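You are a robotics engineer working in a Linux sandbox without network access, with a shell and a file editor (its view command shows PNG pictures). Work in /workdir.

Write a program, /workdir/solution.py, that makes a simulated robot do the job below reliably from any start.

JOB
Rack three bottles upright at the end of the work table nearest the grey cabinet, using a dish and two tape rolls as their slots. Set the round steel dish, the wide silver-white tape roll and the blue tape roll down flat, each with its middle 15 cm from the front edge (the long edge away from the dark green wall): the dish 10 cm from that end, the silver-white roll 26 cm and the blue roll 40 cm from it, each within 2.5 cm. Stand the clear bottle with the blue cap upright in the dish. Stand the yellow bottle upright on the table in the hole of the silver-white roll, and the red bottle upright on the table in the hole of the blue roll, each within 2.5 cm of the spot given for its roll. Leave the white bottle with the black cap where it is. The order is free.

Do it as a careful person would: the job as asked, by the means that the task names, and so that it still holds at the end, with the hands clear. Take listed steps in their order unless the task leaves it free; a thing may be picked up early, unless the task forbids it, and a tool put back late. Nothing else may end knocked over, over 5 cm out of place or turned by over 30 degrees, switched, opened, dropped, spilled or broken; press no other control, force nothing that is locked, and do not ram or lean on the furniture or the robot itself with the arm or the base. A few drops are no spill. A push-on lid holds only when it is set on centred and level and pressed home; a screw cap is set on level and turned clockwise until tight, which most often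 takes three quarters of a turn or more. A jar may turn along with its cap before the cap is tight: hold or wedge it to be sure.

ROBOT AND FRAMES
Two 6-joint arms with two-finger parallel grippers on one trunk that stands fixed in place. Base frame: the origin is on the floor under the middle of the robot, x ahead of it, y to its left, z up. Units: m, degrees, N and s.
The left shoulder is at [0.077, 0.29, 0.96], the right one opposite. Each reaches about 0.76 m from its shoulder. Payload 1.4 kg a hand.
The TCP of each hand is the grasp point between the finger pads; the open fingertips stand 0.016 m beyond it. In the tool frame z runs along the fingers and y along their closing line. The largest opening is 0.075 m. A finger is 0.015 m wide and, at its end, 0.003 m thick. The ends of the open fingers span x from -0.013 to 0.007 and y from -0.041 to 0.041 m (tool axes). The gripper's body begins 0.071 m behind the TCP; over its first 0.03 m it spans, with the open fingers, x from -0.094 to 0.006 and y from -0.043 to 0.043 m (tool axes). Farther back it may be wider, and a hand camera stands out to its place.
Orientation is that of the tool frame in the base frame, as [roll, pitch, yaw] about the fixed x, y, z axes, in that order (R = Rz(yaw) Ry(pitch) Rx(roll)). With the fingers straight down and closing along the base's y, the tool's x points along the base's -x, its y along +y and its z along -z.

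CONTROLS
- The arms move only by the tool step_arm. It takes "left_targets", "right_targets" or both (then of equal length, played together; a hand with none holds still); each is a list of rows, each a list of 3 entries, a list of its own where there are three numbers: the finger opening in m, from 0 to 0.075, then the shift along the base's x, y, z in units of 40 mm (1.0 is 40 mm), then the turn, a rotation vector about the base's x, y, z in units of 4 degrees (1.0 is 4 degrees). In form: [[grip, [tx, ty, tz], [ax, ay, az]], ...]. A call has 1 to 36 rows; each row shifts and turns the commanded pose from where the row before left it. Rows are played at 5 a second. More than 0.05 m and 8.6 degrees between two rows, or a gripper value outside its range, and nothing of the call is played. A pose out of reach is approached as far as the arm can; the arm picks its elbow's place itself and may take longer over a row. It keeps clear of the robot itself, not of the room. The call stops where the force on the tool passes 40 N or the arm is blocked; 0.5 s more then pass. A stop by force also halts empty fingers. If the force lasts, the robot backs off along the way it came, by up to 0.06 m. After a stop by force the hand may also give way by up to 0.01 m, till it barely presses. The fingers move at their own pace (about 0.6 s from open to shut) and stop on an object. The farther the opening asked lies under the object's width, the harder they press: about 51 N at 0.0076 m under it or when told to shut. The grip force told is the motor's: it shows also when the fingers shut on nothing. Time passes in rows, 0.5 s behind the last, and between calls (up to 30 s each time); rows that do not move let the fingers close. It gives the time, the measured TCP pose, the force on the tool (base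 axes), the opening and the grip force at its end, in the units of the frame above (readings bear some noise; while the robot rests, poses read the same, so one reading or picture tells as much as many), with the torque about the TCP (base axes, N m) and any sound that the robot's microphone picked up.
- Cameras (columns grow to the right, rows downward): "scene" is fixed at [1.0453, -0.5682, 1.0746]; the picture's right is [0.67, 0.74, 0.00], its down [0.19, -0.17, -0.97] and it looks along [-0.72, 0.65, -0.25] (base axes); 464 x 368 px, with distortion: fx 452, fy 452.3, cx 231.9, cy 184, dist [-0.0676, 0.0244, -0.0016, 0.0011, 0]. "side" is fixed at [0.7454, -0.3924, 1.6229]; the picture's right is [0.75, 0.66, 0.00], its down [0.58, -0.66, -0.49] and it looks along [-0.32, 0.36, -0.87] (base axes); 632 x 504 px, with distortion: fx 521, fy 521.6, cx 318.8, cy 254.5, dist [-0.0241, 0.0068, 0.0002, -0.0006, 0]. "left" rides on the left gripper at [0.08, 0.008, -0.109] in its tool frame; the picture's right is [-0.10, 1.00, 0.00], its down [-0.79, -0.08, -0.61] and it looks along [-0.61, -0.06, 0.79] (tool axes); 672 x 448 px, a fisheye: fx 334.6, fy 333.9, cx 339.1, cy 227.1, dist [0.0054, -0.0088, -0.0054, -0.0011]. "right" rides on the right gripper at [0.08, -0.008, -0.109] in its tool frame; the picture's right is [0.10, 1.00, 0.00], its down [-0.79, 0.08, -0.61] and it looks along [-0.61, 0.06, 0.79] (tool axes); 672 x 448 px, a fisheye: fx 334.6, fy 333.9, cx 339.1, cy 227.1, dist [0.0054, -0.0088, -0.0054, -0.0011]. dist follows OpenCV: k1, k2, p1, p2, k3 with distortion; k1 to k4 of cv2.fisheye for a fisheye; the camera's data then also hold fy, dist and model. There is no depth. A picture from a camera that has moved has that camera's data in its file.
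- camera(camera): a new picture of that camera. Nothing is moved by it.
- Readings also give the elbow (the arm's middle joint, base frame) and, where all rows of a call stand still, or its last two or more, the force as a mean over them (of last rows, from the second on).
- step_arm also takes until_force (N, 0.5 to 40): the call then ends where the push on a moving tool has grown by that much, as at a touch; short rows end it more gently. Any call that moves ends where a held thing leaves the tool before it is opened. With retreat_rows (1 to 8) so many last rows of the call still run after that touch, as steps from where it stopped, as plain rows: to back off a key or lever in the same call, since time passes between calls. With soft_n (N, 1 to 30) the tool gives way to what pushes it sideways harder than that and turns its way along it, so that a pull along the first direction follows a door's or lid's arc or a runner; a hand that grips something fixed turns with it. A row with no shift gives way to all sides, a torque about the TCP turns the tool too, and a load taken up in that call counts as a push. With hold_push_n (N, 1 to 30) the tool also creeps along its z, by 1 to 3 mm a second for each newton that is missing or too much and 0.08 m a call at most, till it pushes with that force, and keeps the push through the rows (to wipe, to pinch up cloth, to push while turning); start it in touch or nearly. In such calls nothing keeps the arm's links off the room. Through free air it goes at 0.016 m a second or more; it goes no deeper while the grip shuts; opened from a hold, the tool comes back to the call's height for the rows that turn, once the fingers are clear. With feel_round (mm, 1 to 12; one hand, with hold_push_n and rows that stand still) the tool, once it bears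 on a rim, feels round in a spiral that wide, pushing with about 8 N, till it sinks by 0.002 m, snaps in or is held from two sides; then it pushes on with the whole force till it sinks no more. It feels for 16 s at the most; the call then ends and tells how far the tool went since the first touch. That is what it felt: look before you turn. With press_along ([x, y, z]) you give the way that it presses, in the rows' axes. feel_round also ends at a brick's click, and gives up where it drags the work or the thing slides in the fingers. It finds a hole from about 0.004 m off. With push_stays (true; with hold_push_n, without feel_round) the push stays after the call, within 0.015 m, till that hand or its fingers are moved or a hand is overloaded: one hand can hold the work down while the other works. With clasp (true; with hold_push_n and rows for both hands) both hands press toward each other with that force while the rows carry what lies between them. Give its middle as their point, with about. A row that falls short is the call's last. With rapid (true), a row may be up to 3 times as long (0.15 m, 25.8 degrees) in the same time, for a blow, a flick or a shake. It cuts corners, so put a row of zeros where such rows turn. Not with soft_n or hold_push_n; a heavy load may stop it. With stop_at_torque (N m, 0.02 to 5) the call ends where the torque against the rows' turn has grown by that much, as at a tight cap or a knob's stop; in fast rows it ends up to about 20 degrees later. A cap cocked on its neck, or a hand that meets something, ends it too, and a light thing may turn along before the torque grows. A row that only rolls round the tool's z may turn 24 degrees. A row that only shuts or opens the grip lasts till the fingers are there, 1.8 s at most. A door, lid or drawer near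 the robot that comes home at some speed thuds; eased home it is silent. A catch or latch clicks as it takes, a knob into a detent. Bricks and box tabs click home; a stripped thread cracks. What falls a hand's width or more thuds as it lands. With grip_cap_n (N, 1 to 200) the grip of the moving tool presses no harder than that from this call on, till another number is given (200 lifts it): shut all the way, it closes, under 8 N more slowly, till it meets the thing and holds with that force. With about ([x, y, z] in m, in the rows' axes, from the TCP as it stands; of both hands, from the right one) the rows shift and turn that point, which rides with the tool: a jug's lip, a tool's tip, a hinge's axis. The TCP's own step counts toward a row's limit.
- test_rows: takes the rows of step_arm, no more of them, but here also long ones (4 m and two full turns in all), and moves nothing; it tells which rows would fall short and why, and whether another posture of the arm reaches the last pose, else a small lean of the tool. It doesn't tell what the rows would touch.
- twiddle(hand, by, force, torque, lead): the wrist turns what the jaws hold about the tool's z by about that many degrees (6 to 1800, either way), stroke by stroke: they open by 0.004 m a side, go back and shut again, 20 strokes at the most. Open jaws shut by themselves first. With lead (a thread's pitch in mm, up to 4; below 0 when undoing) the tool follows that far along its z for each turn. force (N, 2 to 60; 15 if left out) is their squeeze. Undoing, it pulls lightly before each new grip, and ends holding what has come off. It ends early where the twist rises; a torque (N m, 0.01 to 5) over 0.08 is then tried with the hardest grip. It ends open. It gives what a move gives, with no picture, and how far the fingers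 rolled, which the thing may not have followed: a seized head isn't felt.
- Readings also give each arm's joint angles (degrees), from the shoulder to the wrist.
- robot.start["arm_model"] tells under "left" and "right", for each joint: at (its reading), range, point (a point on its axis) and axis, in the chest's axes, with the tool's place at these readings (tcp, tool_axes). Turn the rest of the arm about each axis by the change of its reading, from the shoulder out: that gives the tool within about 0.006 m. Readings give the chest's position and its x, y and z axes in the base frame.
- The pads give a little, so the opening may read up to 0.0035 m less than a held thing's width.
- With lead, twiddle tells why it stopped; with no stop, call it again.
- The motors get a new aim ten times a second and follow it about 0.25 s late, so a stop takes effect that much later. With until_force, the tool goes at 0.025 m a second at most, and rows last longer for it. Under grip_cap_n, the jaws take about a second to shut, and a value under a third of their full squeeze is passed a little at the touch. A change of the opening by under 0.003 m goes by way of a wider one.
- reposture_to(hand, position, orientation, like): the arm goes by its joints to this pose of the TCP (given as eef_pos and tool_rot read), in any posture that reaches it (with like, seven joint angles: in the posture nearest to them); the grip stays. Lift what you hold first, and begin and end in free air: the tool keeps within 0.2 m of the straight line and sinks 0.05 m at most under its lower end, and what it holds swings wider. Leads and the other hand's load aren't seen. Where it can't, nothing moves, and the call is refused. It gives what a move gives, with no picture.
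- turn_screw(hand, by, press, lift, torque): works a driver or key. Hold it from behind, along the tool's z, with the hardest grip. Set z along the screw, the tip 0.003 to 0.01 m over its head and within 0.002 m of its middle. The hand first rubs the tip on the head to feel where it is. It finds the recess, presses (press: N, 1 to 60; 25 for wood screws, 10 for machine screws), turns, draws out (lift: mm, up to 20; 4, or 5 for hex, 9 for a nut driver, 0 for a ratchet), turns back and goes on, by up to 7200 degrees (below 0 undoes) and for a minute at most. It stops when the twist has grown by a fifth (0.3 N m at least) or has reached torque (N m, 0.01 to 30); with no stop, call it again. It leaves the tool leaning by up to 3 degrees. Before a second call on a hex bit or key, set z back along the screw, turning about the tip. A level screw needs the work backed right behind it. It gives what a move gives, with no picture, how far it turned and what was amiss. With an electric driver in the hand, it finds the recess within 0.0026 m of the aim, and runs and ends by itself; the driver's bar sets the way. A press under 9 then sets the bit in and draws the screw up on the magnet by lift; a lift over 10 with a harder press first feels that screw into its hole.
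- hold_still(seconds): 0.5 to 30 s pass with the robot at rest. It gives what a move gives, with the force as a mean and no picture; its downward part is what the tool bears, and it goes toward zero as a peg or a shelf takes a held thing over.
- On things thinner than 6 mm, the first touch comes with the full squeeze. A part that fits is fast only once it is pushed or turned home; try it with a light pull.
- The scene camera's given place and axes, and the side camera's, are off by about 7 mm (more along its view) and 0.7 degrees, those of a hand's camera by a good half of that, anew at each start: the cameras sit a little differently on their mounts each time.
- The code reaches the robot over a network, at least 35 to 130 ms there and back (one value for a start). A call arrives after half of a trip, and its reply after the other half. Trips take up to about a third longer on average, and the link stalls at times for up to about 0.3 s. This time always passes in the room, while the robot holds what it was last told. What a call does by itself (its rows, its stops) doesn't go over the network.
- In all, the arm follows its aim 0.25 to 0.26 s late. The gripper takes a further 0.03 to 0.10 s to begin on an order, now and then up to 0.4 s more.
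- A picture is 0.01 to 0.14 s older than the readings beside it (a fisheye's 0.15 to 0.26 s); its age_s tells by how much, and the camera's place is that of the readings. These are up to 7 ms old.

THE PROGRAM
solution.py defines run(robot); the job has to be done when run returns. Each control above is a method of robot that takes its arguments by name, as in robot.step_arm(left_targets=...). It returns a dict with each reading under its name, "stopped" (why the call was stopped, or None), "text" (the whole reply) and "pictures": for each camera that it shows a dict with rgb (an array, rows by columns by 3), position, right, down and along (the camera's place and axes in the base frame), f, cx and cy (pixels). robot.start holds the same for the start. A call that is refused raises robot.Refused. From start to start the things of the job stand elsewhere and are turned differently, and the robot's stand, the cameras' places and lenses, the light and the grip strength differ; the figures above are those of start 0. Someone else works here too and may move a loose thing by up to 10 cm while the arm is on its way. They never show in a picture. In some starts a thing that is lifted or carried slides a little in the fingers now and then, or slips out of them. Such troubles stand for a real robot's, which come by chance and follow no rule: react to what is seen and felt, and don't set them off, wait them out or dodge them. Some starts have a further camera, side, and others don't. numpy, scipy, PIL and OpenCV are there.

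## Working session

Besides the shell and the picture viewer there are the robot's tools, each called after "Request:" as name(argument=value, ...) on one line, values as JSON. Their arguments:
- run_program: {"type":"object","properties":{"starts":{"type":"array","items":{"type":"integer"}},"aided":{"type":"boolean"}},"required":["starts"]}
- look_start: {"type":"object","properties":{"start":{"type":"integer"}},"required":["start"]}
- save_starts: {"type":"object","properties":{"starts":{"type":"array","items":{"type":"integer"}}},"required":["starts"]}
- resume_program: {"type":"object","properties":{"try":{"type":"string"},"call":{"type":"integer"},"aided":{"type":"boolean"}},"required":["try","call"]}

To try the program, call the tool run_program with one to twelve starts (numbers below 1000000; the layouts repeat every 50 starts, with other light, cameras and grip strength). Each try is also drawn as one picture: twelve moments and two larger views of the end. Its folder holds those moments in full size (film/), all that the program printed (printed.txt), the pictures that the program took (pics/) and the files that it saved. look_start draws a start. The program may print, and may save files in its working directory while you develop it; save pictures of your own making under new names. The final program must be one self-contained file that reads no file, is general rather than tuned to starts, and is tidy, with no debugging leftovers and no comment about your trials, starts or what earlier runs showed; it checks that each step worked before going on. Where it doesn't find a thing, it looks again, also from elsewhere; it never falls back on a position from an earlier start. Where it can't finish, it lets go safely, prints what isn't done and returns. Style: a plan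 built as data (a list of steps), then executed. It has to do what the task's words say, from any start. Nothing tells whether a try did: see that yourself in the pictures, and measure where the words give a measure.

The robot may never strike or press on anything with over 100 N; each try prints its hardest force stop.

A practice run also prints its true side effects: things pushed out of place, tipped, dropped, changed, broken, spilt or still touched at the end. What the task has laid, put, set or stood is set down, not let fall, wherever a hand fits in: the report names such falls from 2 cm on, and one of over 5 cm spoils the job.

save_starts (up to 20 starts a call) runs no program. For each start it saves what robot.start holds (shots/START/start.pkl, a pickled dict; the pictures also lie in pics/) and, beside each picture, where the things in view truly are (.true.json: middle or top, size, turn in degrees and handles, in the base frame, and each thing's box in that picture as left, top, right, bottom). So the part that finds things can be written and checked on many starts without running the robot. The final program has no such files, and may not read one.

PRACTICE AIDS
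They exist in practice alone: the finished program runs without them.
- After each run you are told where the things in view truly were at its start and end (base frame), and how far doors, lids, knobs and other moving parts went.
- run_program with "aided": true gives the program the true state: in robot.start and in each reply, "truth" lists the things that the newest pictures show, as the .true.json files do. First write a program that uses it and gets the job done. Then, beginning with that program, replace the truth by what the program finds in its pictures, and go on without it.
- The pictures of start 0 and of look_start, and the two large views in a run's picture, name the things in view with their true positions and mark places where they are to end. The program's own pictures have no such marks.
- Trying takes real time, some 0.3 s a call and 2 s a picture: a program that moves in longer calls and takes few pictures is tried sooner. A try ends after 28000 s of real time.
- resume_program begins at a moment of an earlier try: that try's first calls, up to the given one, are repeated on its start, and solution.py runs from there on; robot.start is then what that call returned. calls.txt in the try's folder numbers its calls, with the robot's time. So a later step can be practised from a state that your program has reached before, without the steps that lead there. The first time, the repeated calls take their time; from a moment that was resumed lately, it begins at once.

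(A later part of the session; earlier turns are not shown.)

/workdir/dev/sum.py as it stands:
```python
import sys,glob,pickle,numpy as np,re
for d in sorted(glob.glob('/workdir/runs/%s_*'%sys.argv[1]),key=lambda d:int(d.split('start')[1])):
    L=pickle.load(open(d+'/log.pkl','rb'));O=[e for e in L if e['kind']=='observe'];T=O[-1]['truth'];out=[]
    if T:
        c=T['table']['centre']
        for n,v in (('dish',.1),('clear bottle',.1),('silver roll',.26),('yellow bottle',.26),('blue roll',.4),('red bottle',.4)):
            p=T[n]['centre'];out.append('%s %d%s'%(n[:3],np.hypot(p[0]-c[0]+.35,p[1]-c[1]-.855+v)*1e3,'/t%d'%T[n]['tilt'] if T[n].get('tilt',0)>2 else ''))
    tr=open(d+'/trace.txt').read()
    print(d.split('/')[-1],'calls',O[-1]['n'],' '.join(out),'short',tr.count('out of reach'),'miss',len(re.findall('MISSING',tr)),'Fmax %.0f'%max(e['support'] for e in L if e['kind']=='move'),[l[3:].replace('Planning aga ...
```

View /workdir/runs/017_start117/film.png

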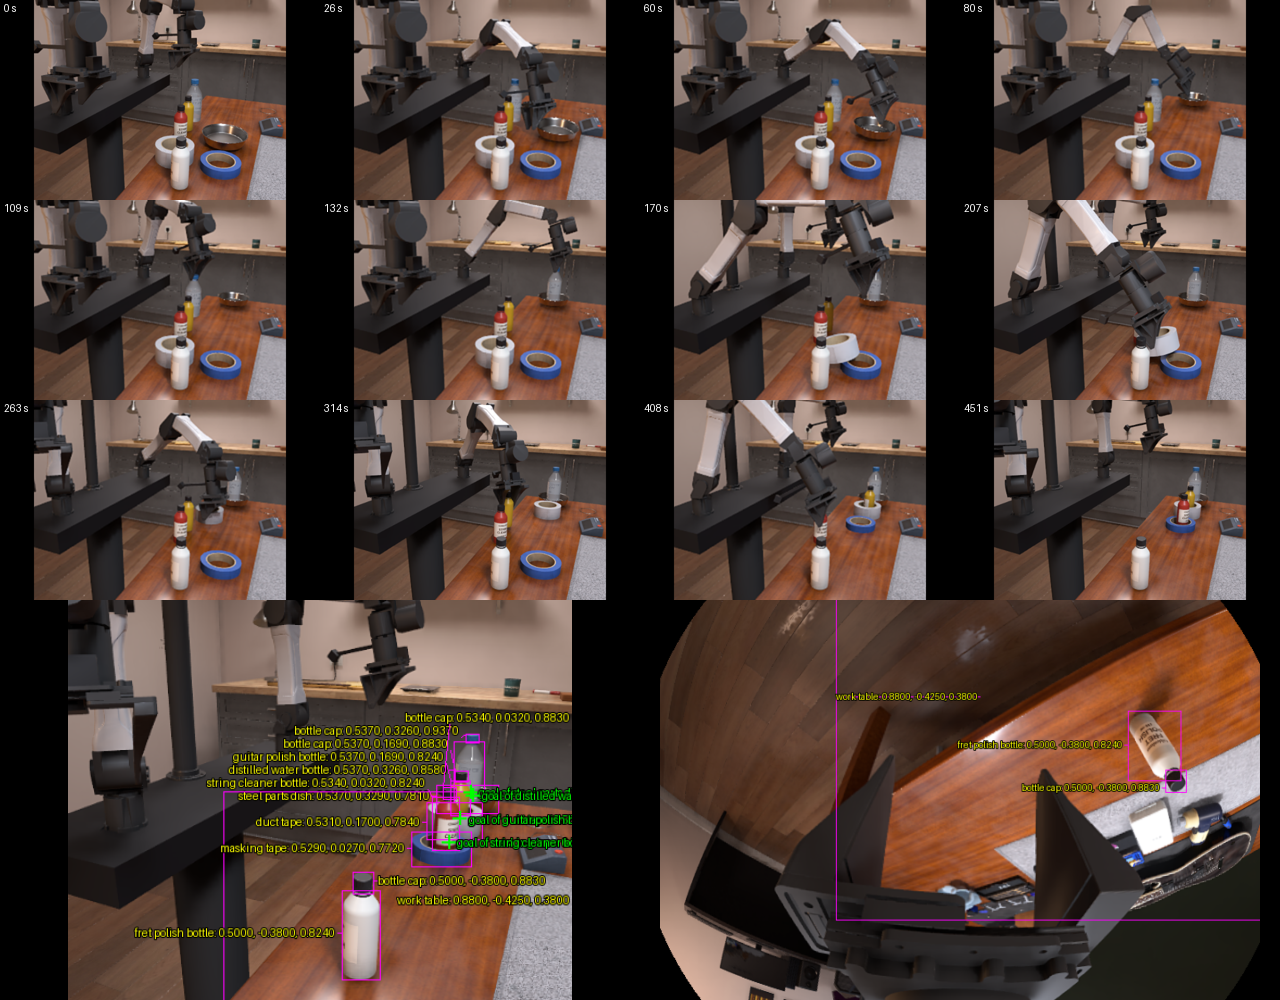

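Request:
run_program(starts=[201,202,203,204,205,207,208,209,210,211,212,213], aided=true)

```text
start 201: the program ran to its end; ended at 316 s after 162 calls; force stops 0; side effects: none; picture: runs/018_start201/film.png
truly, at the start (base frame, m): steel parts dish middle [0.515, -0.11, 0.781], turned -90.0 degrees; work table middle [0.83, -0.425, 0.38], turned -90.0 degrees; distilled water bottle middle [0.39, 0.124, 0.844], turned -106.0 degrees; stock parts dish top [0.515, -0.11, 0.774], turned -90.0 degrees; duct tape middle [0.4, -0.25, 0.784], turned -90.0 degrees; guitar polish bottle middle [0.377, 0.03, 0.824], turned 171.0 degrees; masking tape middle [0.53, -0.26, 0.772], turned -90.0 degrees; string cleaner bottle middle [0.354, -0.138, 0.824], turned -50.0 degrees; bottle cap middle [0.354, -0.138, 0.883], turned -50.0 degrees; bottle cap middle [0.39, 0.124, 0.923], turned -106.0 degrees; bottle cap middle [0.377, 0.03, 0.883], turned 171.0 degrees; bottle cap middle [0.45, -0.38, 0.883], turned -90.0 degrees; fret polish bottle middle [0.45, -0.38, 0.824], turned -90.0 degrees
truly, at the end (base frame, m): steel parts dish middle [0.485, 0.326, 0.781], turned -59.0 degrees; work table middle [0.83, -0.425, 0.38], turned -90.0 degrees; distilled water bottle middle [0.484, 0.327, 0.858], turned -76.0 degrees; stock parts dish top [0.485, 0.326, 0.774], turned -59.0 degrees; duct tape middle [0.485, 0.172, 0.784], turned -58.0 degrees; guitar polish bottle middle [0.487, 0.171, 0.824], turned -158.0 degrees; masking tape middle [0.482, 0.03, 0.772], turned -17.0 degrees; string cleaner bottle middle [0.483, 0.03, 0.824], turned -19.0 degrees; bottle cap middle [0.484, 0.327, 0.937], turned -76.0 degrees; bottle cap middle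 [0.487, 0.171, 0.883], turned -158.0 degrees; bottle cap middle [0.45, -0.38, 0.883], turned -90.0 degrees; fret polish bottle middle [0.45, -0.38, 0.824], turned -90.0 degrees; bottle cap middle [0.483, 0.03, 0.883], turned -19.0 degrees; old string coil middle [0.65, 0.295, 0.762], turned -90.0 degrees
truly, parts that move: tuner power button slides from 0 (shut) to 2 (open) mm: -0 at the start, -0 to -0 on the way, -0 at the end; winder chuck turns from 0 (shut) to 360 (open) degrees: -0 at the start, -0 to -0 on the way, -0 at the end; sanitiser lid turns from 0 (shut) to 100 (open) degrees: -0 at the start, -0 to -0 on the way, -0 at the end; capo lever turns from 0 (shut) to 30 (open) degrees: -0 at the start, -0 to -0 on the way, -0 at the end; winder direction switch slides from -2 (shut) to 2 (open) mm: -2 at the start, -2 to -2 on the way, -2 at the end
162 All three bottles are racked.

start 202: the program ran to its end; ended at 378 s after 200 calls; force stops 0; side effects: none; picture: runs/018_start202/film.png
truly, at the start (base frame, m): steel parts dish middle [0.515, -0.06, 0.781], turned -90.0 degrees; work table middle [0.83, -0.375, 0.38], turned -90.0 degrees; distilled water bottle middle [0.379, 0.136, 0.844], turned -173.0 degrees; stock parts dish top [0.515, -0.06, 0.774], turned -90.0 degrees; duct tape middle [0.4, -0.2, 0.784], turned -90.0 degrees; guitar polish bottle middle [0.396, 0.055, 0.824], turned 71.0 degrees; masking tape middle [0.53, -0.21, 0.772], turned -90.0 degrees; string cleaner bottle middle [0.355, -0.096, 0.824], turned -143.0 degrees; bottle cap middle [0.379, 0.136, 0.923], turned -173.0 degrees; bottle cap middle [0.396, 0.055, 0.883], turned 71.0 degrees; bottle cap middle [0.45, -0.33, 0.883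], turned -90.0 degrees; fret polish bottle middle [0.45, -0.33, 0.824], turned -90.0 degrees; bottle cap middle [0.355, -0.096, 0.883], turned -143.0 degrees; bench tuner middle [0.66, 0.125, 0.777], turned -82.0 degrees; old string coil middle [0.65, 0.345, 0.762], turned -90.0 degrees; old string coil middle [0.68, 0.245, 0.762], turned -90.0 degrees
truly, at the end (base frame, m): steel parts dish middle [0.488, 0.377, 0.781], turned -20.0 degrees; work table middle [0.83, -0.375, 0.38], turned -90.0 degrees; distilled water bottle middle [0.489, 0.376, 0.858], turned -160.0 degrees; stock parts dish top [0.488, 0.377, 0.774], turned -20.0 degrees; duct tape middle [0.482, 0.22, 0.784], turned -59.0 degrees; guitar polish bottle middle [0.484, 0.221, 0.824], turned 87.0 degrees; masking tape middle [0.48, 0.08, 0.772], turned -46.0 degrees; string cleaner bottle middle [0.484, 0.078, 0.824], turned -113.0 degrees; bottle cap middle [0.489, 0.376, 0.937], turned -160.0 degrees; bottle cap middle [0.484, 0.221, 0.883], turned 87.0 degrees; bottle cap middle [0.484, 0.078, 0.883], turned -113.0 degrees; bottle cap middle [0.45, -0.33, 0.883], turned -90.0 degrees; fret polish bottle middle [0.45, -0.33, 0.824], turned -90.0 degrees; old string coil middle [0.65, 0.345, 0.762], turned -90.0 degrees
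truly, parts that move: tuner power button slides from 0 (shut) to 2 (open) mm: -0 at the start, -0 to -0 on the way, -0 at the end; capo lever turns from 0 (shut) to 30 (open) degrees: -0 at the start, -0 to -0 on the way, -0 at the end; winder chuck turns from 0 (shut) to 360 (open) degrees: -0 at the start, -0 to -0 on the way, -0 at the end; sanitiser lid turns from 0 (shut) to 100 (open) degrees: -0 at the start, -0 to -0 on the way, -0 at the end
9 Planning again: the dish is not seen where it was expected
51 Planning again: the clear bottle does not sit well in the fingers
200 All three bottles are racked.

start 203: the program ran to its end; ended at 333 s after 168 calls; force stops 0; side effects: none; picture: runs/018_start203/film.png
truly, at the start (base frame, m): steel parts dish middle [0.453, -0.09, 0.781], turned 3.0 degrees; work table middle [0.78, -0.425, 0.38], turned -90.0 degrees; distilled water bottle middle [0.319, 0.17, 0.844], turned 84.0 degrees; stock parts dish top [0.453, -0.09, 0.774], turned 3.0 degrees; duct tape middle [0.35, -0.25, 0.784], turned -90.0 degrees; guitar polish bottle middle [0.329, 0.0, 0.824], turned -50.0 degrees; masking tape middle [0.48, -0.26, 0.772], turned -90.0 degrees; string cleaner bottle middle [0.306, -0.134, 0.824], turned 140.0 degrees; bottle cap middle [0.306, -0.134, 0.883], turned 140.0 degrees; bottle cap middle [0.319, 0.17, 0.923], turned 84.0 degrees; bottle cap middle [0.329, 0.0, 0.883], turned -50.0 degrees; bottle cap middle [0.4, -0.38, 0.883], turned -90.0 degrees; fret polish bottle middle [0.4, -0.38, 0.824], turned -90.0 degrees; bench tuner middle [0.61, 0.075, 0.777], turned -82.0 degrees; tuner power button middle [0.639, 0.043, 0.795], slid to -0.0 (shut 0.0, open 0.002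)
truly, at the end (base frame, m): steel parts dish middle [0.431, 0.328, 0.781], turned 73.0 degrees; work table middle [0.78, -0.425, 0.38], turned -90.0 degrees; distilled water bottle middle [0.428, 0.327, 0.858], turned 117.0 degrees; stock parts dish top [0.431, 0.328, 0.774], turned 73.0 degrees; duct tape middle [0.434, 0.171, 0.784], turned -44.0 degrees; guitar polish bottle middle [0.435, 0.171, 0.824], turned -20.0 degrees; masking tape middle [0.432, 0.03, 0.772], turned -41.0 degrees; string cleaner bottle middle [0.429, 0.03, 0.824], turned 155.0 degrees; bottle cap middle [0.428, 0.327, 0.937], turned 117.0 degrees; bottle cap middle [0.435, 0.171, 0.883], turned -20.0 degrees; bottle cap middle [0.4, -0.38, 0.883], turned -90.0 degrees; fret polish bottle middle [0.4, -0.38, 0.824], turned -90.0 degrees; bottle cap middle [0.429, 0.03, 0.883], turned 155.0 degrees; old string coil middle [0.6, 0.295, 0.762], turned -90.0 degrees; old string coil middle [0.63, 0.195, 0.762], turned -90.0 degrees; bench tuner middle [0.61, 0.075, 0.777], turned -82.0 degrees
truly, parts that move: tuner power button slides from 0 (shut) to 2 (open) mm: -0 at the start, -0 to -0 on the way, -0 at the end; capo lever turns from 0 (shut) to 30 (open) degrees: -0 at the start, -0 to -0 on the way, -0 at the end; winder chuck turns from 0 (shut) to 360 (open) degrees: -0 at the start, -0 to -0 on the way, -0 at the end; sanitiser lid turns from 0 (shut) to 100 (open) degrees: -0 at the start, -0 to -0 on the way, -0 at the end; winder direction switch slides from -2 (shut) to 2 (open) mm: -2 at the start, -2 to -2 on the way, -2 at the end
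168 All three bottles are racked.

start 204: the program ran to its end; ended at 326 s after 167 calls; force stops 0; side effects: none; picture: runs/018_start204/film.png
truly, at the start (base frame, m): steel parts dish middle [0.515, -0.11, 0.781], turned -90.0 degrees; work table middle [0.83, -0.425, 0.38], turned -90.0 degrees; distilled water bottle middle [0.361, 0.191, 0.844], turned 75.0 degrees; stock parts dish top [0.515, -0.11, 0.774], turned -90.0 degrees; duct tape middle [0.386, -0.269, 0.784], turned -105.0 degrees; guitar polish bottle middle [0.432, 0.023, 0.824], turned -126.0 degrees; masking tape middle [0.53, -0.26, 0.772], turned -90.0 degrees; string cleaner bottle middle [0.395, -0.125, 0.824], turned 142.0 degrees; bottle cap middle [0.361, 0.191, 0.923], turned 75.0 degrees; bottle cap middle [0.432, 0.023, 0.883], turned -126.0 degrees; bottle cap middle [0.45, -0.38, 0.883], turned -90.0 degrees; fret polish bottle middle [0.45, -0.38, 0.824], turned -90.0 degrees; bottle cap middle [0.395, -0.125, 0.883], turned 142.0 degrees; bench tuner middle [0.66, 0.075, 0.777], turned -82.0 degrees; old string coil middle [0.65, 0.295, 0.762], turned -90.0 degrees; old string coil middle [0.68, 0.195, 0.762], turned -90.0 degrees
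truly, at the end (base frame, m): steel parts dish middle [0.485, 0.33, 0.781], turned -58.0 degrees; work table middle [0.83, -0.425, 0.38], turned -90.0 degrees; distilled water bottle middle [0.484, 0.329, 0.858], turned 88.0 degrees; stock parts dish top [0.485, 0.33, 0.774], turned -58.0 degrees; duct tape middle [0.485, 0.173, 0.784], turned -62.0 degrees; guitar polish bottle middle [0.486, 0.173, 0.824], turned -111.0 degrees; masking tape middle [0.479, 0.029, 0.772], turned -104.0 degrees; string cleaner bottle middle [0.48, 0.029, 0.824], turned 157.0 degrees; bottle cap middle [0.484, 0.329, 0.937], turned 88.0 degrees; bottle cap middle [0.486, 0.173, 0.883], turned -111.0 degrees; bottle cap middle [0.45, -0.38, 0.883], turned -90.0 degrees; fret polish bottle middle [0.45, -0.38, 0.824], turned -90.0 degrees; bottle cap middle [0.48, 0.029, 0.883], turned 157.0 degrees; old string coil middle [0.65, 0.295, 0.762], turned -90.0 degrees
truly, parts that move: tuner power button slides from 0 (shut) to 2 (open) mm: -0 at the start, -0 to -0 on the way, -0 at the end; winder chuck turns from 0 (shut) to 360 (open) degrees: -0 at the start, -0 to -0 on the way, -0 at the end; capo lever turns from 0 (shut) to 30 (open) degrees: -0 at the start, -0 to -0 on the way, -0 at the end; sanitiser lid turns from 0 (shut) to 100 (open) degrees: -0 at the start, -0 to -0 on the way, -0 at the end; winder direction switch slides from -2 (shut) to 2 (open) mm: -2 at the start, -2 to -2 on the way, -2 at the end
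167 All three bottles are racked.

start 205: the program ran to its end; ended at 307 s after 159 calls; force stops 0; side effects: none; picture: runs/018_start205/film.png
truly, at the start (base frame, m): steel parts dish middle [0.515, -0.11, 0.781], turned -90.0 degrees; work table middle [0.83, -0.425, 0.38], turned -90.0 degrees; distilled water bottle middle [0.413, 0.12, 0.844], turned -105.0 degrees; stock parts dish top [0.515, -0.11, 0.774], turned -90.0 degrees; duct tape middle [0.4, -0.25, 0.784], turned -90.0 degrees; guitar polish bottle middle [0.387, 0.031, 0.824], turned -171.0 degrees; masking tape middle [0.53, -0.26, 0.772], turned -90.0 degrees; string cleaner bottle middle [0.386, -0.152, 0.824], turned 169.0 degrees; bottle cap middle [0.413, 0.12, 0.923], turned -105.0 degrees; bottle cap middle [0.387, 0.031, 0.883], turned -171.0 degrees; bottle cap middle [0.45, -0.38, 0.883], turned -90.0 degrees; fret polish bottle middle [0.45, -0.38, 0.824], turned -90.0 degrees; bottle cap middle [0.386, -0.152, 0.883], turned 169.0 degrees
truly, at the end (base frame, m): steel parts dish middle [0.486, 0.327, 0.781], turned -59.0 degrees; work table middle [0.83, -0.425, 0.38], turned -90.0 degrees; distilled water bottle middle [0.486, 0.325, 0.858], turned -76.0 degrees; stock parts dish top [0.486, 0.327, 0.774], turned -59.0 degrees; duct tape middle [0.482, 0.173, 0.784], turned -59.0 degrees; guitar polish bottle middle [0.484, 0.171, 0.824], turned -141.0 degrees; masking tape middle [0.481, 0.028, 0.772], turned -30.0 degrees; string cleaner bottle middle [0.483, 0.03, 0.824], turned 165.0 degrees; bottle cap middle [0.486, 0.325, 0.937], turned -76.0 degrees; bottle cap middle [0.484, 0.171, 0.883], turned -141.0 degrees; bottle cap middle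 [0.45, -0.38, 0.883], turned -90.0 degrees; fret polish bottle middle [0.45, -0.38, 0.824], turned -90.0 degrees; bottle cap middle [0.483, 0.03, 0.883], turned 165.0 degrees; old string coil middle [0.65, 0.295, 0.762], turned -90.0 degrees
truly, parts that move: tuner power button slides from 0 (shut) to 2 (open) mm: -0 at the start, -0 to -0 on the way, -0 at the end; winder chuck turns from 0 (shut) to 360 (open) degrees: -0 at the start, -0 to -0 on the way, -0 at the end; sanitiser lid turns from 0 (shut) to 100 (open) degrees: -0 at the start, -0 to -0 on the way, -0 at the end; capo lever turns from 0 (shut) to 30 (open) degrees: -0 at the start, -0 to -0 on the way, -0 at the end; winder direction switch slides from -2 (shut) to 2 (open) mm: -2 at the start, -2 to -2 on the way, -2 at the end
159 All three bottles are racked.

start 207: the program ran to its end; ended at 669 s after 349 calls; force stops 0; side effects: none; picture: runs/018_start207/film.png
truly, at the start (base frame, m): steel parts dish middle [0.565, -0.06, 0.781], turned -90.0 degrees; work table middle [0.88, -0.375, 0.38], turned -90.0 degrees; distilled water bottle middle [0.41, 0.184, 0.844], turned -168.0 degrees; stock parts dish top [0.565, -0.06, 0.774], turned -90.0 degrees; duct tape middle [0.45, -0.2, 0.784], turned -90.0 degrees; guitar polish bottle middle [0.416, 0.081, 0.824], turned -1.0 degrees; masking tape middle [0.58, -0.21, 0.772], turned -90.0 degrees; string cleaner bottle middle [0.445, -0.091, 0.824], turned 161.0 degrees; bottle cap middle [0.41, 0.184, 0.923], turned -168.0 degrees; bottle cap middle [0.445, -0.091, 0.883], turned 161.0 degrees; bottle cap middle [0.416, 0.081, 0.883], turned -1.0 degrees; bottle cap middle [0.5, -0.33, 0.883], turned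 -90.0 degrees; fret polish bottle middle [0.5, -0.33, 0.824], turned -90.0 degrees
truly, at the end (base frame, m): steel parts dish middle [0.535, 0.378, 0.781], turned -77.0 degrees; work table middle [0.88, -0.375, 0.38], turned -90.0 degrees; distilled water bottle middle [0.538, 0.376, 0.858], turned -155.0 degrees; stock parts dish top [0.535, 0.378, 0.774], turned -77.0 degrees; duct tape middle [0.532, 0.221, 0.784], turned -98.0 degrees; guitar polish bottle middle [0.533, 0.221, 0.824], turned 15.0 degrees; masking tape middle [0.532, 0.08, 0.772], turned -87.0 degrees; string cleaner bottle middle [0.54, 0.078, 0.824], turned 173.0 degrees; bottle cap middle [0.538, 0.376, 0.937], turned -155.0 degrees; bottle cap middle [0.533, 0.221, 0.883], turned 15.0 degrees; bottle cap middle [0.54, 0.078, 0.883], turned 173.0 degrees; bottle cap middle [0.5, -0.33, 0.883], turned -90.0 degrees; fret polish bottle middle [0.5, -0.33, 0.824], turned -90.0 degrees
truly, parts that move: tuner power button slides from 0 (shut) to 2 (open) mm: -0 at the start, -0 to -0 on the way, -0 at the end; winder chuck turns from 0 (shut) to 360 (open) degrees: -0 at the start, -0 to -0 on the way, -0 at the end; sanitiser lid turns from 0 (shut) to 100 (open) degrees: -0 at the start, -0 to -0 on the way, -0 at the end; winder direction switch slides from -2 (shut) to 2 (open) mm: -2 at the start, -2 to -2 on the way, -2 at the end; capo lever turns from 0 (shut) to 30 (open) degrees: -0 at the start, -0 to -0 on the way, -0 at the end
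46 Planning again: the clear bottle does not sit well in the fingers
78 Planning again: the left arm stopped in row 22 (left hand): the held thing left the tool; the commanded pose is now the measured one
199 Planning again: the right arm stopped in row 10 (right hand): the held thing left the tool; the commanded pose is now the measured one
263 Planning again: the silver roll is not seen where it was expected
349 All three bottles are racked.

start 208: the program ran to its end; ended at 298 s after 157 calls; force stops 0; side effects: none; picture: runs/018_start208/film.png
truly, at the start (base frame, m): steel parts dish middle [0.465, -0.06, 0.781], turned -90.0 degrees; work table middle [0.78, -0.375, 0.38], turned -90.0 degrees; distilled water bottle middle [0.315, 0.111, 0.844], turned -141.0 degrees; stock parts dish top [0.465, -0.06, 0.774], turned -90.0 degrees; duct tape middle [0.35, -0.2, 0.784], turned -90.0 degrees; guitar polish bottle middle [0.346, 0.022, 0.824], turned 154.0 degrees; masking tape middle [0.48, -0.21, 0.772], turned -90.0 degrees; string cleaner bottle middle [0.346, -0.079, 0.824], turned 114.0 degrees; bottle cap middle [0.346, -0.079, 0.883], turned 114.0 degrees; bottle cap middle [0.315, 0.111, 0.923], turned -141.0 degrees; bottle cap middle [0.346, 0.022, 0.883], turned 154.0 degrees; bottle cap middle [0.4, -0.33, 0.883], turned -90.0 degrees; fret polish bottle middle [0.4, -0.33, 0.824], turned -90.0 degrees; bench tuner middle [0.61, 0.125, 0.777], turned -82.0 degrees; old string coil middle [0.6, 0.345, 0.762], turned -90.0 degrees; old string coil middle [0.63, 0.245, 0.762], turned -90.0 degrees
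truly, at the end (base frame, m): steel parts dish middle [0.436, 0.379, 0.781], turned -13.0 degrees; work table middle [0.78, -0.375, 0.38], turned -90.0 degrees; distilled water bottle middle [0.436, 0.375, 0.858], turned -93.0 degrees; stock parts dish top [0.436, 0.379, 0.774], turned -13.0 degrees; duct tape middle [0.431, 0.221, 0.784], turned -43.0 degrees; guitar polish bottle middle [0.434, 0.221, 0.824], turned 154.0 degrees; masking tape middle [0.431, 0.081, 0.772], turned -73.0 degrees; string cleaner bottle middle [0.432, 0.079, 0.824], turned 143.0 degrees; bottle cap middle [0.436, 0.375, 0.937], turned -93.0 degrees; bottle cap middle [0.434, 0.221, 0.883], turned 154.0 degrees; bottle cap middle [0.432, 0.079, 0.883], turned 143.0 degrees; bottle cap middle [0.4, -0.33, 0.883], turned -90.0 degrees; fret polish bottle middle [0.4, -0.33, 0.824], turned -90.0 degrees; old string coil middle [0.6, 0.345, 0.762], turned -90.0 degrees; old string coil middle [0.63, 0.245, 0.762], turned -90.0 degrees; bench tuner middle [0.61, 0.125, 0.777], turned -82.0 degrees
truly, parts that move: tuner power button slides from 0 (shut) to 2 (open) mm: -0 at the start, -0 to -0 on the way, -0 at the end; capo lever turns from 0 (shut) to 30 (open) degrees: -0 at the start, -0 to -0 on the way, -0 at the end; winder chuck turns from 0 (shut) to 360 (open) degrees: -0 at the start, -0 to -0 on the way, -0 at the end; sanitiser lid turns from 0 (shut) to 100 (open) degrees: -0 at the start, -0 to -0 on the way, -0 at the end; winder direction switch slides from -2 (shut) to 2 (open) mm: -2 at the start, -2 to -2 on the way, -2 at the end
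157 All three bottles are racked.

start 209: the program ran to its end; ended at 311 s after 166 calls; force stops 0; side effects: none; picture: runs/018_start209/film.png
truly, at the start (base frame, m): steel parts dish middle [0.515, -0.11, 0.781], turned -90.0 degrees; work table middle [0.83, -0.425, 0.38], turned -90.0 degrees; distilled water bottle middle [0.37, 0.149, 0.844], turned 38.0 degrees; stock parts dish top [0.515, -0.11, 0.774], turned -90.0 degrees; duct tape middle [0.393, -0.288, 0.784], turned -180.0 degrees; guitar polish bottle middle [0.382, 0.04, 0.824], turned -45.0 degrees; masking tape middle [0.53, -0.26, 0.772], turned -90.0 degrees; string cleaner bottle middle [0.377, -0.092, 0.824], turned 168.0 degrees; bottle cap middle [0.37, 0.149, 0.923], turned 38.0 degrees; bottle cap middle [0.382, 0.04, 0.883], turned -45.0 degrees; bottle cap middle [0.45, -0.38, 0.883], turned -90.0 degrees; bottle cap middle [0.377, -0.092, 0.883], turned 168.0 degrees; fret polish bottle middle [0.45, -0.38, 0.824], turned -90.0 degrees; bench tuner middle [0.66, 0.075, 0.777], turned -82.0 degrees; tuner power button middle [0.689, 0.043, 0.795], slid to -0.0 (shut 0.0, open 0.002); old string coil middle [0.68, 0.195, 0.762], turned -90.0 degrees
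truly, at the end (base frame, m): steel parts dish middle [0.481, 0.326, 0.781], turned -74.0 degrees; work table middle [0.83, -0.425, 0.38], turned -90.0 degrees; distilled water bottle middle [0.482, 0.329, 0.858], turned 68.0 degrees; stock parts dish top [0.481, 0.326, 0.774], turned -74.0 degrees; duct tape middle [0.483, 0.172, 0.784], turned -152.0 degrees; guitar polish bottle middle [0.485, 0.173, 0.824], turned -15.0 degrees; masking tape middle [0.482, 0.03, 0.772], turned -104.0 degrees; string cleaner bottle middle [0.485, 0.029, 0.824], turned -176.0 degrees; bottle cap middle [0.482, 0.329, 0.937], turned 68.0 degrees; bottle cap middle [0.485, 0.173, 0.883], turned -15.0 degrees; bottle cap middle [0.45, -0.38, 0.883], turned -90.0 degrees; fret polish bottle middle [0.45, -0.38, 0.824], turned -90.0 degrees; bottle cap middle [0.485, 0.029, 0.883], turned -176.0 degrees; old string coil middle [0.65, 0.295, 0.762], turned -90.0 degrees
truly, parts that move: tuner power button slides from 0 (shut) to 2 (open) mm: -0 at the start, -0 to -0 on the way, -0 at the end; capo lever turns from 0 (shut) to 30 (open) degrees: -0 at the start, -0 to -0 on the way, -0 at the end; winder chuck turns from 0 (shut) to 360 (open) degrees: -0 at the start, -0 to -0 on the way, -0 at the end; sanitiser lid turns from 0 (shut) to 100 (open) degrees: -0 at the start, -0 to -0 on the way, -0 at the end
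166 All three bottles are racked.

start 210: the program ran to its end; ended at 323 s after 163 calls; force stops 0; side effects: none; picture: runs/018_start210/film.png
truly, at the start (base frame, m): steel parts dish middle [0.515, -0.11, 0.781], turned -90.0 degrees; work table middle [0.83, -0.425, 0.38], turned -90.0 degrees; distilled water bottle middle [0.416, 0.149, 0.844], turned 39.0 degrees; stock parts dish top [0.515, -0.11, 0.774], turned -90.0 degrees; duct tape middle [0.4, -0.25, 0.784], turned -90.0 degrees; guitar polish bottle middle [0.406, 0.008, 0.824], turned 113.0 degrees; masking tape middle [0.53, -0.26, 0.772], turned -90.0 degrees; string cleaner bottle middle [0.371, -0.139, 0.824], turned -139.0 degrees; bottle cap middle [0.416, 0.149, 0.923], turned 39.0 degrees; bottle cap middle [0.406, 0.008, 0.883], turned 113.0 degrees; bottle cap middle [0.45, -0.38, 0.883], turned -90.0 degrees; bottle cap middle [0.371, -0.139, 0.883], turned -139.0 degrees; fret polish bottle middle [0.45, -0.38, 0.824], turned -90.0 degrees; bench tuner middle [0.66, 0.075, 0.777], turned -82.0 degrees; tuner power button middle [0.689, 0.043, 0.795], slid to -0.0 (shut 0.0, open 0.002); old string coil middle [0.68, 0.195, 0.762], turned -90.0 degrees
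truly, at the end (base frame, m): steel parts dish middle [0.486, 0.327, 0.781], turned -19.0 degrees; work table middle [0.83, -0.425, 0.38], turned -90.0 degrees; distilled water bottle middle [0.486, 0.327, 0.858], turned 69.0 degrees; stock parts dish top [0.486, 0.327, 0.774], turned -19.0 degrees; duct tape middle [0.482, 0.172, 0.784], turned -71.0 degrees; guitar polish bottle middle [0.483, 0.173, 0.824], turned 144.0 degrees; masking tape middle [0.481, 0.028, 0.772], turned -31.0 degrees; string cleaner bottle middle [0.484, 0.029, 0.824], turned -109.0 degrees; bottle cap middle [0.486, 0.327, 0.937], turned 69.0 degrees; bottle cap middle [0.483, 0.173, 0.883], turned 144.0 degrees; bottle cap middle [0.45, -0.38, 0.883], turned -90.0 degrees; fret polish bottle middle [0.45, -0.38, 0.824], turned -90.0 degrees; bottle cap middle [0.484, 0.029, 0.883], turned -109.0 degrees; old string coil middle [0.65, 0.295, 0.762], turned -90.0 degrees
truly, parts that move: tuner power button slides from 0 (shut) to 2 (open) mm: -0 at the start, -0 to -0 on the way, -0 at the end; capo lever turns from 0 (shut) to 30 (open) degrees: -0 at the start, -0 to -0 on the way, -0 at the end; winder chuck turns from 0 (shut) to 360 (open) degrees: -0 at the start, -0 to -0 on the way, -0 at the end; sanitiser lid turns from 0 (shut) to 100 (open) degrees: -0 at the start, -0 to -0 on the way, -0 at the end; winder direction switch slides from -2 (shut) to 2 (open) mm: -2 at the start, -2 to -2 on the way, -2 at the end
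163 All three bottles are racked.

start 211: the program ran to its end; ended at 379 s after 195 calls; force stops 0; side effects: none; picture: runs/018_start211/film.png
truly, at the start (base frame, m): steel parts dish middle [0.515, -0.06, 0.781], turned -90.0 degrees; work table middle [0.83, -0.375, 0.38], turned -90.0 degrees; distilled water bottle middle [0.43, 0.094, 0.844], turned 11.0 degrees; stock parts dish top [0.515, -0.06, 0.774], turned -90.0 degrees; duct tape middle [0.4, -0.2, 0.784], turned -90.0 degrees; guitar polish bottle middle [0.384, -0.005, 0.824], turned -155.0 degrees; masking tape middle [0.53, -0.21, 0.772], turned -90.0 degrees; string cleaner bottle middle [0.355, -0.08, 0.824], turned -56.0 degrees; bottle cap middle [0.43, 0.094, 0.923], turned 11.0 degrees; bottle cap middle [0.45, -0.33, 0.883], turned -90.0 degrees; bottle cap middle [0.384, -0.005, 0.883], turned -155.0 degrees; fret polish bottle middle [0.45, -0.33, 0.824], turned -90.0 degrees; bottle cap middle [0.355, -0.08, 0.883], turned -56.0 degrees; bench tuner middle [0.66, 0.125, 0.777], turned -82.0 degrees; old string coil middle [0.65, 0.345, 0.762], turned -90.0 degrees; old string coil middle [0.68, 0.245, 0.762], turned -90.0 degrees
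truly, at the end (base frame, m): steel parts dish middle [0.483, 0.377, 0.781], turned -30.0 degrees; work table middle [0.83, -0.375, 0.38], turned -90.0 degrees; distilled water bottle middle [0.483, 0.379, 0.858], turned 57.0 degrees; stock parts dish top [0.483, 0.377, 0.774], turned -30.0 degrees; duct tape middle [0.482, 0.221, 0.784], turned -58.0 degrees; guitar polish bottle middle [0.484, 0.222, 0.824], turned -79.0 degrees; masking tape middle [0.482, 0.08, 0.772], turned -48.0 degrees; string cleaner bottle middle [0.483, 0.079, 0.824], turned -41.0 degrees; bottle cap middle [0.483, 0.379, 0.937], turned 57.0 degrees; bottle cap middle [0.484, 0.222, 0.883], turned -79.0 degrees; bottle cap middle [0.483, 0.079, 0.883], turned -41.0 degrees; bottle cap middle [0.45, -0.33, 0.883], turned -90.0 degrees; fret polish bottle middle [0.45, -0.33, 0.824], turned -90.0 degrees; old string coil middle [0.65, 0.345, 0.762], turned -90.0 degrees
truly, parts that move: winder chuck turns from 0 (shut) to 360 (open) degrees: -0 at the start, -0 to -0 on the way, -0 at the end; tuner power button slides from 0 (shut) to 2 (open) mm: -0 at the start, -0 to -0 on the way, -0 at the end; capo lever turns from 0 (shut) to 30 (open) degrees: -0 at the start, -0 to -0 on the way, -0 at the end; sanitiser lid turns from 0 (shut) to 100 (open) degrees: -0 at the start, -0 to -0 on the way, -0 at the end
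195 All three bottles are racked.

start 212: the program ran to its end; ended at 320 s after 166 calls; force stops 0; side effects: none; picture: runs/018_start212/film.png
truly, at the start (base frame, m): steel parts dish middle [0.509, -0.058, 0.781], turned -95.0 degrees; work table middle [0.83, -0.425, 0.38], turned -90.0 degrees; distilled water bottle middle [0.397, 0.183, 0.844], turned 32.0 degrees; stock parts dish top [0.509, -0.058, 0.774], turned -95.0 degrees; duct tape middle [0.4, -0.25, 0.784], turned -90.0 degrees; guitar polish bottle middle [0.355, 0.007, 0.824], turned -25.0 degrees; masking tape middle [0.53, -0.26, 0.772], turned -90.0 degrees; string cleaner bottle middle [0.376, -0.094, 0.824], turned 31.0 degrees; bottle cap middle [0.397, 0.183, 0.923], turned 32.0 degrees; bottle cap middle [0.376, -0.094, 0.883], turned 31.0 degrees; bottle cap middle [0.355, 0.007, 0.883], turned -25.0 degrees; bottle cap middle [0.45, -0.38, 0.883], turned -90.0 degrees; fret polish bottle middle [0.45, -0.38, 0.824], turned -90.0 degrees; bench tuner middle [0.66, 0.075, 0.777], turned -82.0 degrees; tuner power button middle [0.689, 0.043, 0.795], slid to -0.0 (shut 0.0, open 0.002); old string coil middle [0.68, 0.195, 0.762], turned -90.0 degrees
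truly, at the end (base frame, m): steel parts dish middle [0.487, 0.326, 0.781], turned -33.0 degrees; work table middle [0.83, -0.425, 0.38], turned -90.0 degrees; distilled water bottle middle [0.487, 0.327, 0.858], turned 51.0 degrees; stock parts dish top [0.487, 0.326, 0.774], turned -33.0 degrees; duct tape middle [0.483, 0.172, 0.784], turned -62.0 degrees; guitar polish bottle middle [0.485, 0.172, 0.824], turned 35.0 degrees; masking tape middle [0.482, 0.03, 0.772], turned -89.0 degrees; string cleaner bottle middle [0.48, 0.031, 0.824], turned 46.0 degrees; bottle cap middle [0.487, 0.327, 0.937], turned 51.0 degrees; bottle cap middle [0.485, 0.172, 0.883], turned 35.0 degrees; bottle cap middle [0.45, -0.38, 0.883], turned -90.0 degrees; bottle cap middle [0.48, 0.031, 0.883], turned 46.0 degrees; fret polish bottle middle [0.45, -0.38, 0.824], turned -90.0 degrees; old string coil middle [0.65, 0.295, 0.762], turned -90.0 degrees
truly, parts that move: tuner power button slides from 0 (shut) to 2 (open) mm: -0 at the start, -0 to -0 on the way, -0 at the end; capo lever turns from 0 (shut) to 30 (open) degrees: -0 at the start, -0 to -0 on the way, -0 at the end; winder chuck turns from 0 (shut) to 360 (open) degrees: -0 at the start, -0 to -0 on the way, -0 at the end; sanitiser lid turns from 0 (shut) to 100 (open) degrees: -0 at the start, -0 to -0 on the way, -0 at the end; winder direction switch slides from -2 (shut) to 2 (open) mm: -2 at the start, -2 to -2 on the way, -2 at the end
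166 All three bottles are racked.

start 213: the program ran to its end; ended at 343 s after 173 calls; force stops 0; side effects: none; picture: runs/018_start213/film.png
truly, at the start (base frame, m): steel parts dish middle [0.515, -0.16, 0.781], turned -90.0 degrees; work table middle [0.83, -0.475, 0.38], turned -90.0 degrees; distilled water bottle middle [0.399, 0.121, 0.844], turned 65.0 degrees; stock parts dish top [0.515, -0.16, 0.774], turned -90.0 degrees; duct tape middle [0.399, -0.318, 0.784], turned 5.0 degrees; guitar polish bottle middle [0.393, -0.11, 0.824], turned 1.0 degrees; masking tape middle [0.53, -0.31, 0.772], turned -90.0 degrees; string cleaner bottle middle [0.38, -0.186, 0.824], turned -73.0 degrees; bottle cap middle [0.399, 0.121, 0.923], turned 65.0 degrees; bottle cap middle [0.45, -0.43, 0.883], turned -90.0 degrees; bottle cap middle [0.393, -0.11, 0.883], turned 1.0 degrees; fret polish bottle middle [0.45, -0.43, 0.824], turned -90.0 degrees; bottle cap middle [0.38, -0.186, 0.883], turned -73.0 degrees
truly, at the end (base frame, m): steel parts dish middle [0.483, 0.279, 0.781], turned -73.0 degrees; work table middle [0.83, -0.475, 0.38], turned -90.0 degrees; distilled water bottle middle [0.482, 0.277, 0.858], turned 97.0 degrees; stock parts dish top [0.483, 0.279, 0.774], turned -73.0 degrees; duct tape middle [0.481, 0.12, 0.784], turned 67.0 degrees; guitar polish bottle middle [0.483, 0.119, 0.824], turned 46.0 degrees; masking tape middle [0.482, -0.02, 0.772], turned -60.0 degrees; string cleaner bottle middle [0.487, -0.018, 0.824], turned -58.0 degrees; bottle cap middle [0.482, 0.277, 0.937], turned 97.0 degrees; bottle cap middle [0.45, -0.43, 0.883], turned -90.0 degrees; bottle cap middle [0.483, 0.119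, 0.883], turned 46.0 degrees; fret polish bottle middle [0.45, -0.43, 0.824], turned -90.0 degrees; bottle cap middle [0.487, -0.018, 0.883], turned -58.0 degrees; old string coil middle [0.65, 0.245, 0.762], turned -90.0 degrees
truly, parts that move: tuner power button slides from 0 (shut) to 2 (open) mm: -0 at the start, -0 to -0 on the way, -0 at the end; capo lever turns from 0 (shut) to 30 (open) degrees: -0 at the start, -0 to -0 on the way, -0 at the end; winder chuck turns from 0 (shut) to 360 (open) degrees: -0 at the start, -0 to -0 on the way, -0 at the end; sanitiser lid turns from 0 (shut) to 100 (open) degrees: -0 at the start, -0 to -0 on the way, -0 at the end; winder direction switch slides from -2 (shut) to 2 (open) mm: -2 at the start, -2 to -2 on the way, -2 at the end
8 Planning again: the dish is not seen where it was expected
173 All three bottles are racked.
```

```bash
cd /workdir; python3 dev/sum.py 018; grep -n 'STEP\|!!' runs/018_start207/trace.txt | cut -c1-160; grep -n -B8 -A6 '!!.*silver roll is not' runs/018_start207/trace.txt | cut -c1-260
```

```text
018_start201 calls 162 dis 6 cle 4 sil 5 yel 7 blu 2 red 3 short 0 miss 0 Fmax 4 []
018_start202 calls 200 dis 8 cle 9 sil 2 yel 4 blu 0 red 4 short 0 miss 0 Fmax 4 ['the dish is not seen where it was expected', 'the clear bottle does not sit well in the fingers']
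018_start203 calls 168 dis 2 cle 3 sil 4 yel 5 blu 1 red 1 short 0 miss 0 Fmax 5 []
018_start204 calls 167 dis 5 cle 4 sil 5 yel 6 blu 1 red 0 short 0 miss 0 Fmax 4 []
018_start205 calls 159 dis 6 cle 7 sil 3 yel 4 blu 2 red 3 short 0 miss 0 Fmax 5 []
018_start207 calls 349 dis 5 cle 8 sil 2 yel 3 blu 2 red 10 short 0 miss 0 Fmax 5 ['the clear bottle does not sit well in the fingers', 'the left arm stopped in row 22 (left hand): the held thing left the to', 'the right arm stopped in row 10 (right hand): the held thing left the ', 'the silver roll is not seen where it was expected']
018_start208 calls 157 dis 6 cle 7 sil 1 yel 4 blu 1 red 2 short 0 miss 0 Fmax 5 []
018_start209 calls 166 dis 4 cle 2 sil 3 yel 5 blu 2 red 5 short 0 miss 0 Fmax 4 []
018_start210 calls 163 dis 6 cle 6 sil 2 yel 4 blu 2 red 4 short 0 miss 0 Fmax 4 []
018_start211 calls 195 dis 4 cle 3 sil 2 yel 4 blu 2 red 3 short 1 miss 1 Fmax 4 []
018_start212 calls 166 dis 8 cle 7 sil 3 yel 5 blu 2 red 1 short 0 miss 0 Fmax 4 []
018_start213 calls 173 dis 3 cle 3 sil 1 yel 3 blu 2 red 7 short 0 miss 0 Fmax 5 ['the dish is not seen where it was expected']
12:STEP dish left (0.15, 0.1) p9 y15 o36
46:STEP clear bottle left (0.15, 0.1) p19 y-14 o66
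60:!! Planning again: the clear bottle does not sit well in the fingers
83:STEP clear bottle left (0.15, 0.1) p19 y-45 o66
98:!! Planning again: the left arm stopped in row 22 (left hand): the held thing left the tool; the commanded pose is now the measured one
104:STEP blue roll right (0.15, 0.4) p29 y15 o52
134:STEP red bottle left (0.15, 0.4) p29 y-45 o75
165:STEP clear bottle left (0.2, 0.58) p70 y59 o75
197:STEP dish left (0.15, 0.1) p9 y59 o36
226:STEP clear bottle right (0.09, 0.5) p40 y15 o66
243:!! Planning again: the right arm stopped in row 10 (right hand): the held thing left the tool; the commanded pose is now the measured one
251:STEP clear bottle right (0.09, 0.5) p29 y45 o66
282:STEP clear bottle left (0.15, 0.1) p29 y-59 o66
316:STEP silver roll left (0.15, 0.26) p40 y-59 o55
323:!! Planning again: the silver roll is not seen where it was expected
330:STEP silver roll right (0.09, 0.54) p10 y15 o55
360:STEP silver roll left (0.15, 0.26) p19 y-45 o55
393:STEP yellow bottle left (0.15, 0.26) p10 y-30 o75
426:!! All three bottles are racked.
315-  259 LOOK left 0.2s cle 0.5/0.90 e=-2,1,0 | tab 1.00
316-STEP silver roll left (0.15, 0.26) p40 y-59 o55
317-  260 t=499.8 l n=27 d=[-159.3 -572.     8.8] p=[ 382.3 -188.8 1028.6] g=54.6/55.0 gf=0 F=[-5.5  8.6 -4. ] 
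318-        err [ 1.4  1.1 -2.5] top 15
319-  261 LOOK left 0.2s whi 1.0/0.78 e=0,0,0 | sil 0.2/1.00 e=-1,-1,0 | tab 0.93
320-  262 t=503.2 l n=11 d=[  22.2  -49.9 -165.8] p=[ 401.9 -238.1  863.7] g=54.6/55.0 gf=0 F=[-4.7  8.5  0.1] 
321-        err [-3.9  0.1  1.6] top 0
322-  263 LOOK left 1.8s whi 0.5/0.51 e=0,-1,0 | sil 0.9/0.99 e=-1,0,0 | tab 0.95
323:!! Planning again: the silver roll is not seen where it was expected
324-  264 t=509.3 l n=18 d=[ -0.8   4.6 135.6] p=[ 400.6 -236.1 1001.6] g=54.6/55.0 gf=0 F=[-4.6  8.5 -3.1] 
325-  265 t=515.0 l n=24 d=[-89.2 504.   32.2] p=[ 311.4  265.4 1022.7] g=74.5/75.0 gf=0 F=[ 0.1 -1.2 -1.9] 
326-        err [ 0.2 -1.  -3.1] top 37
327-  266 LOOK scene 0.3s blu 0.8/0.89 e=-1,0,0 | yel 0.8/0.86 e=1,0,0 | red 0.8/0.72 e=0,0,0 | cle 0.9/0.73 e=-2,1,0 | whi 0.9/0.82 e=0,-1,0 | sil 1.0/0.99 e=-1,-1,0 | dis 0.9/0.88 e=-2,0,0 | tab 0.94
328-  267 LOOK side 0.4s blu 0.8/0.83 e=-1,1,0 | yel 0.9/0.81 e=0,0,0 | red 1.0/0.71 e=-1,0,0 | cle 1.0/0.87 e=-1,1,0 | whi 0.7/0.85 e=0,0,0 | sil 1.0/0.98 e=-1,0,0 | dis 0.9/0.96 e=-1,0,0 | tab 0.99
329-  268 LOOK left 0.5s blu 0.5/0.91 e=-1,1,0 | yel 0.9/0.86 e=0,0,0 | red 0.2/0.83 e=-1,0,0 | cle 0.4/0.84 e=-1,1,0 | whi 0.7/0.64 e=0,0,0 | sil 1.0/0.92 e=-1,0,0 | dis 0.8/0.94 e=-1,0,0 | tab 0.88
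```

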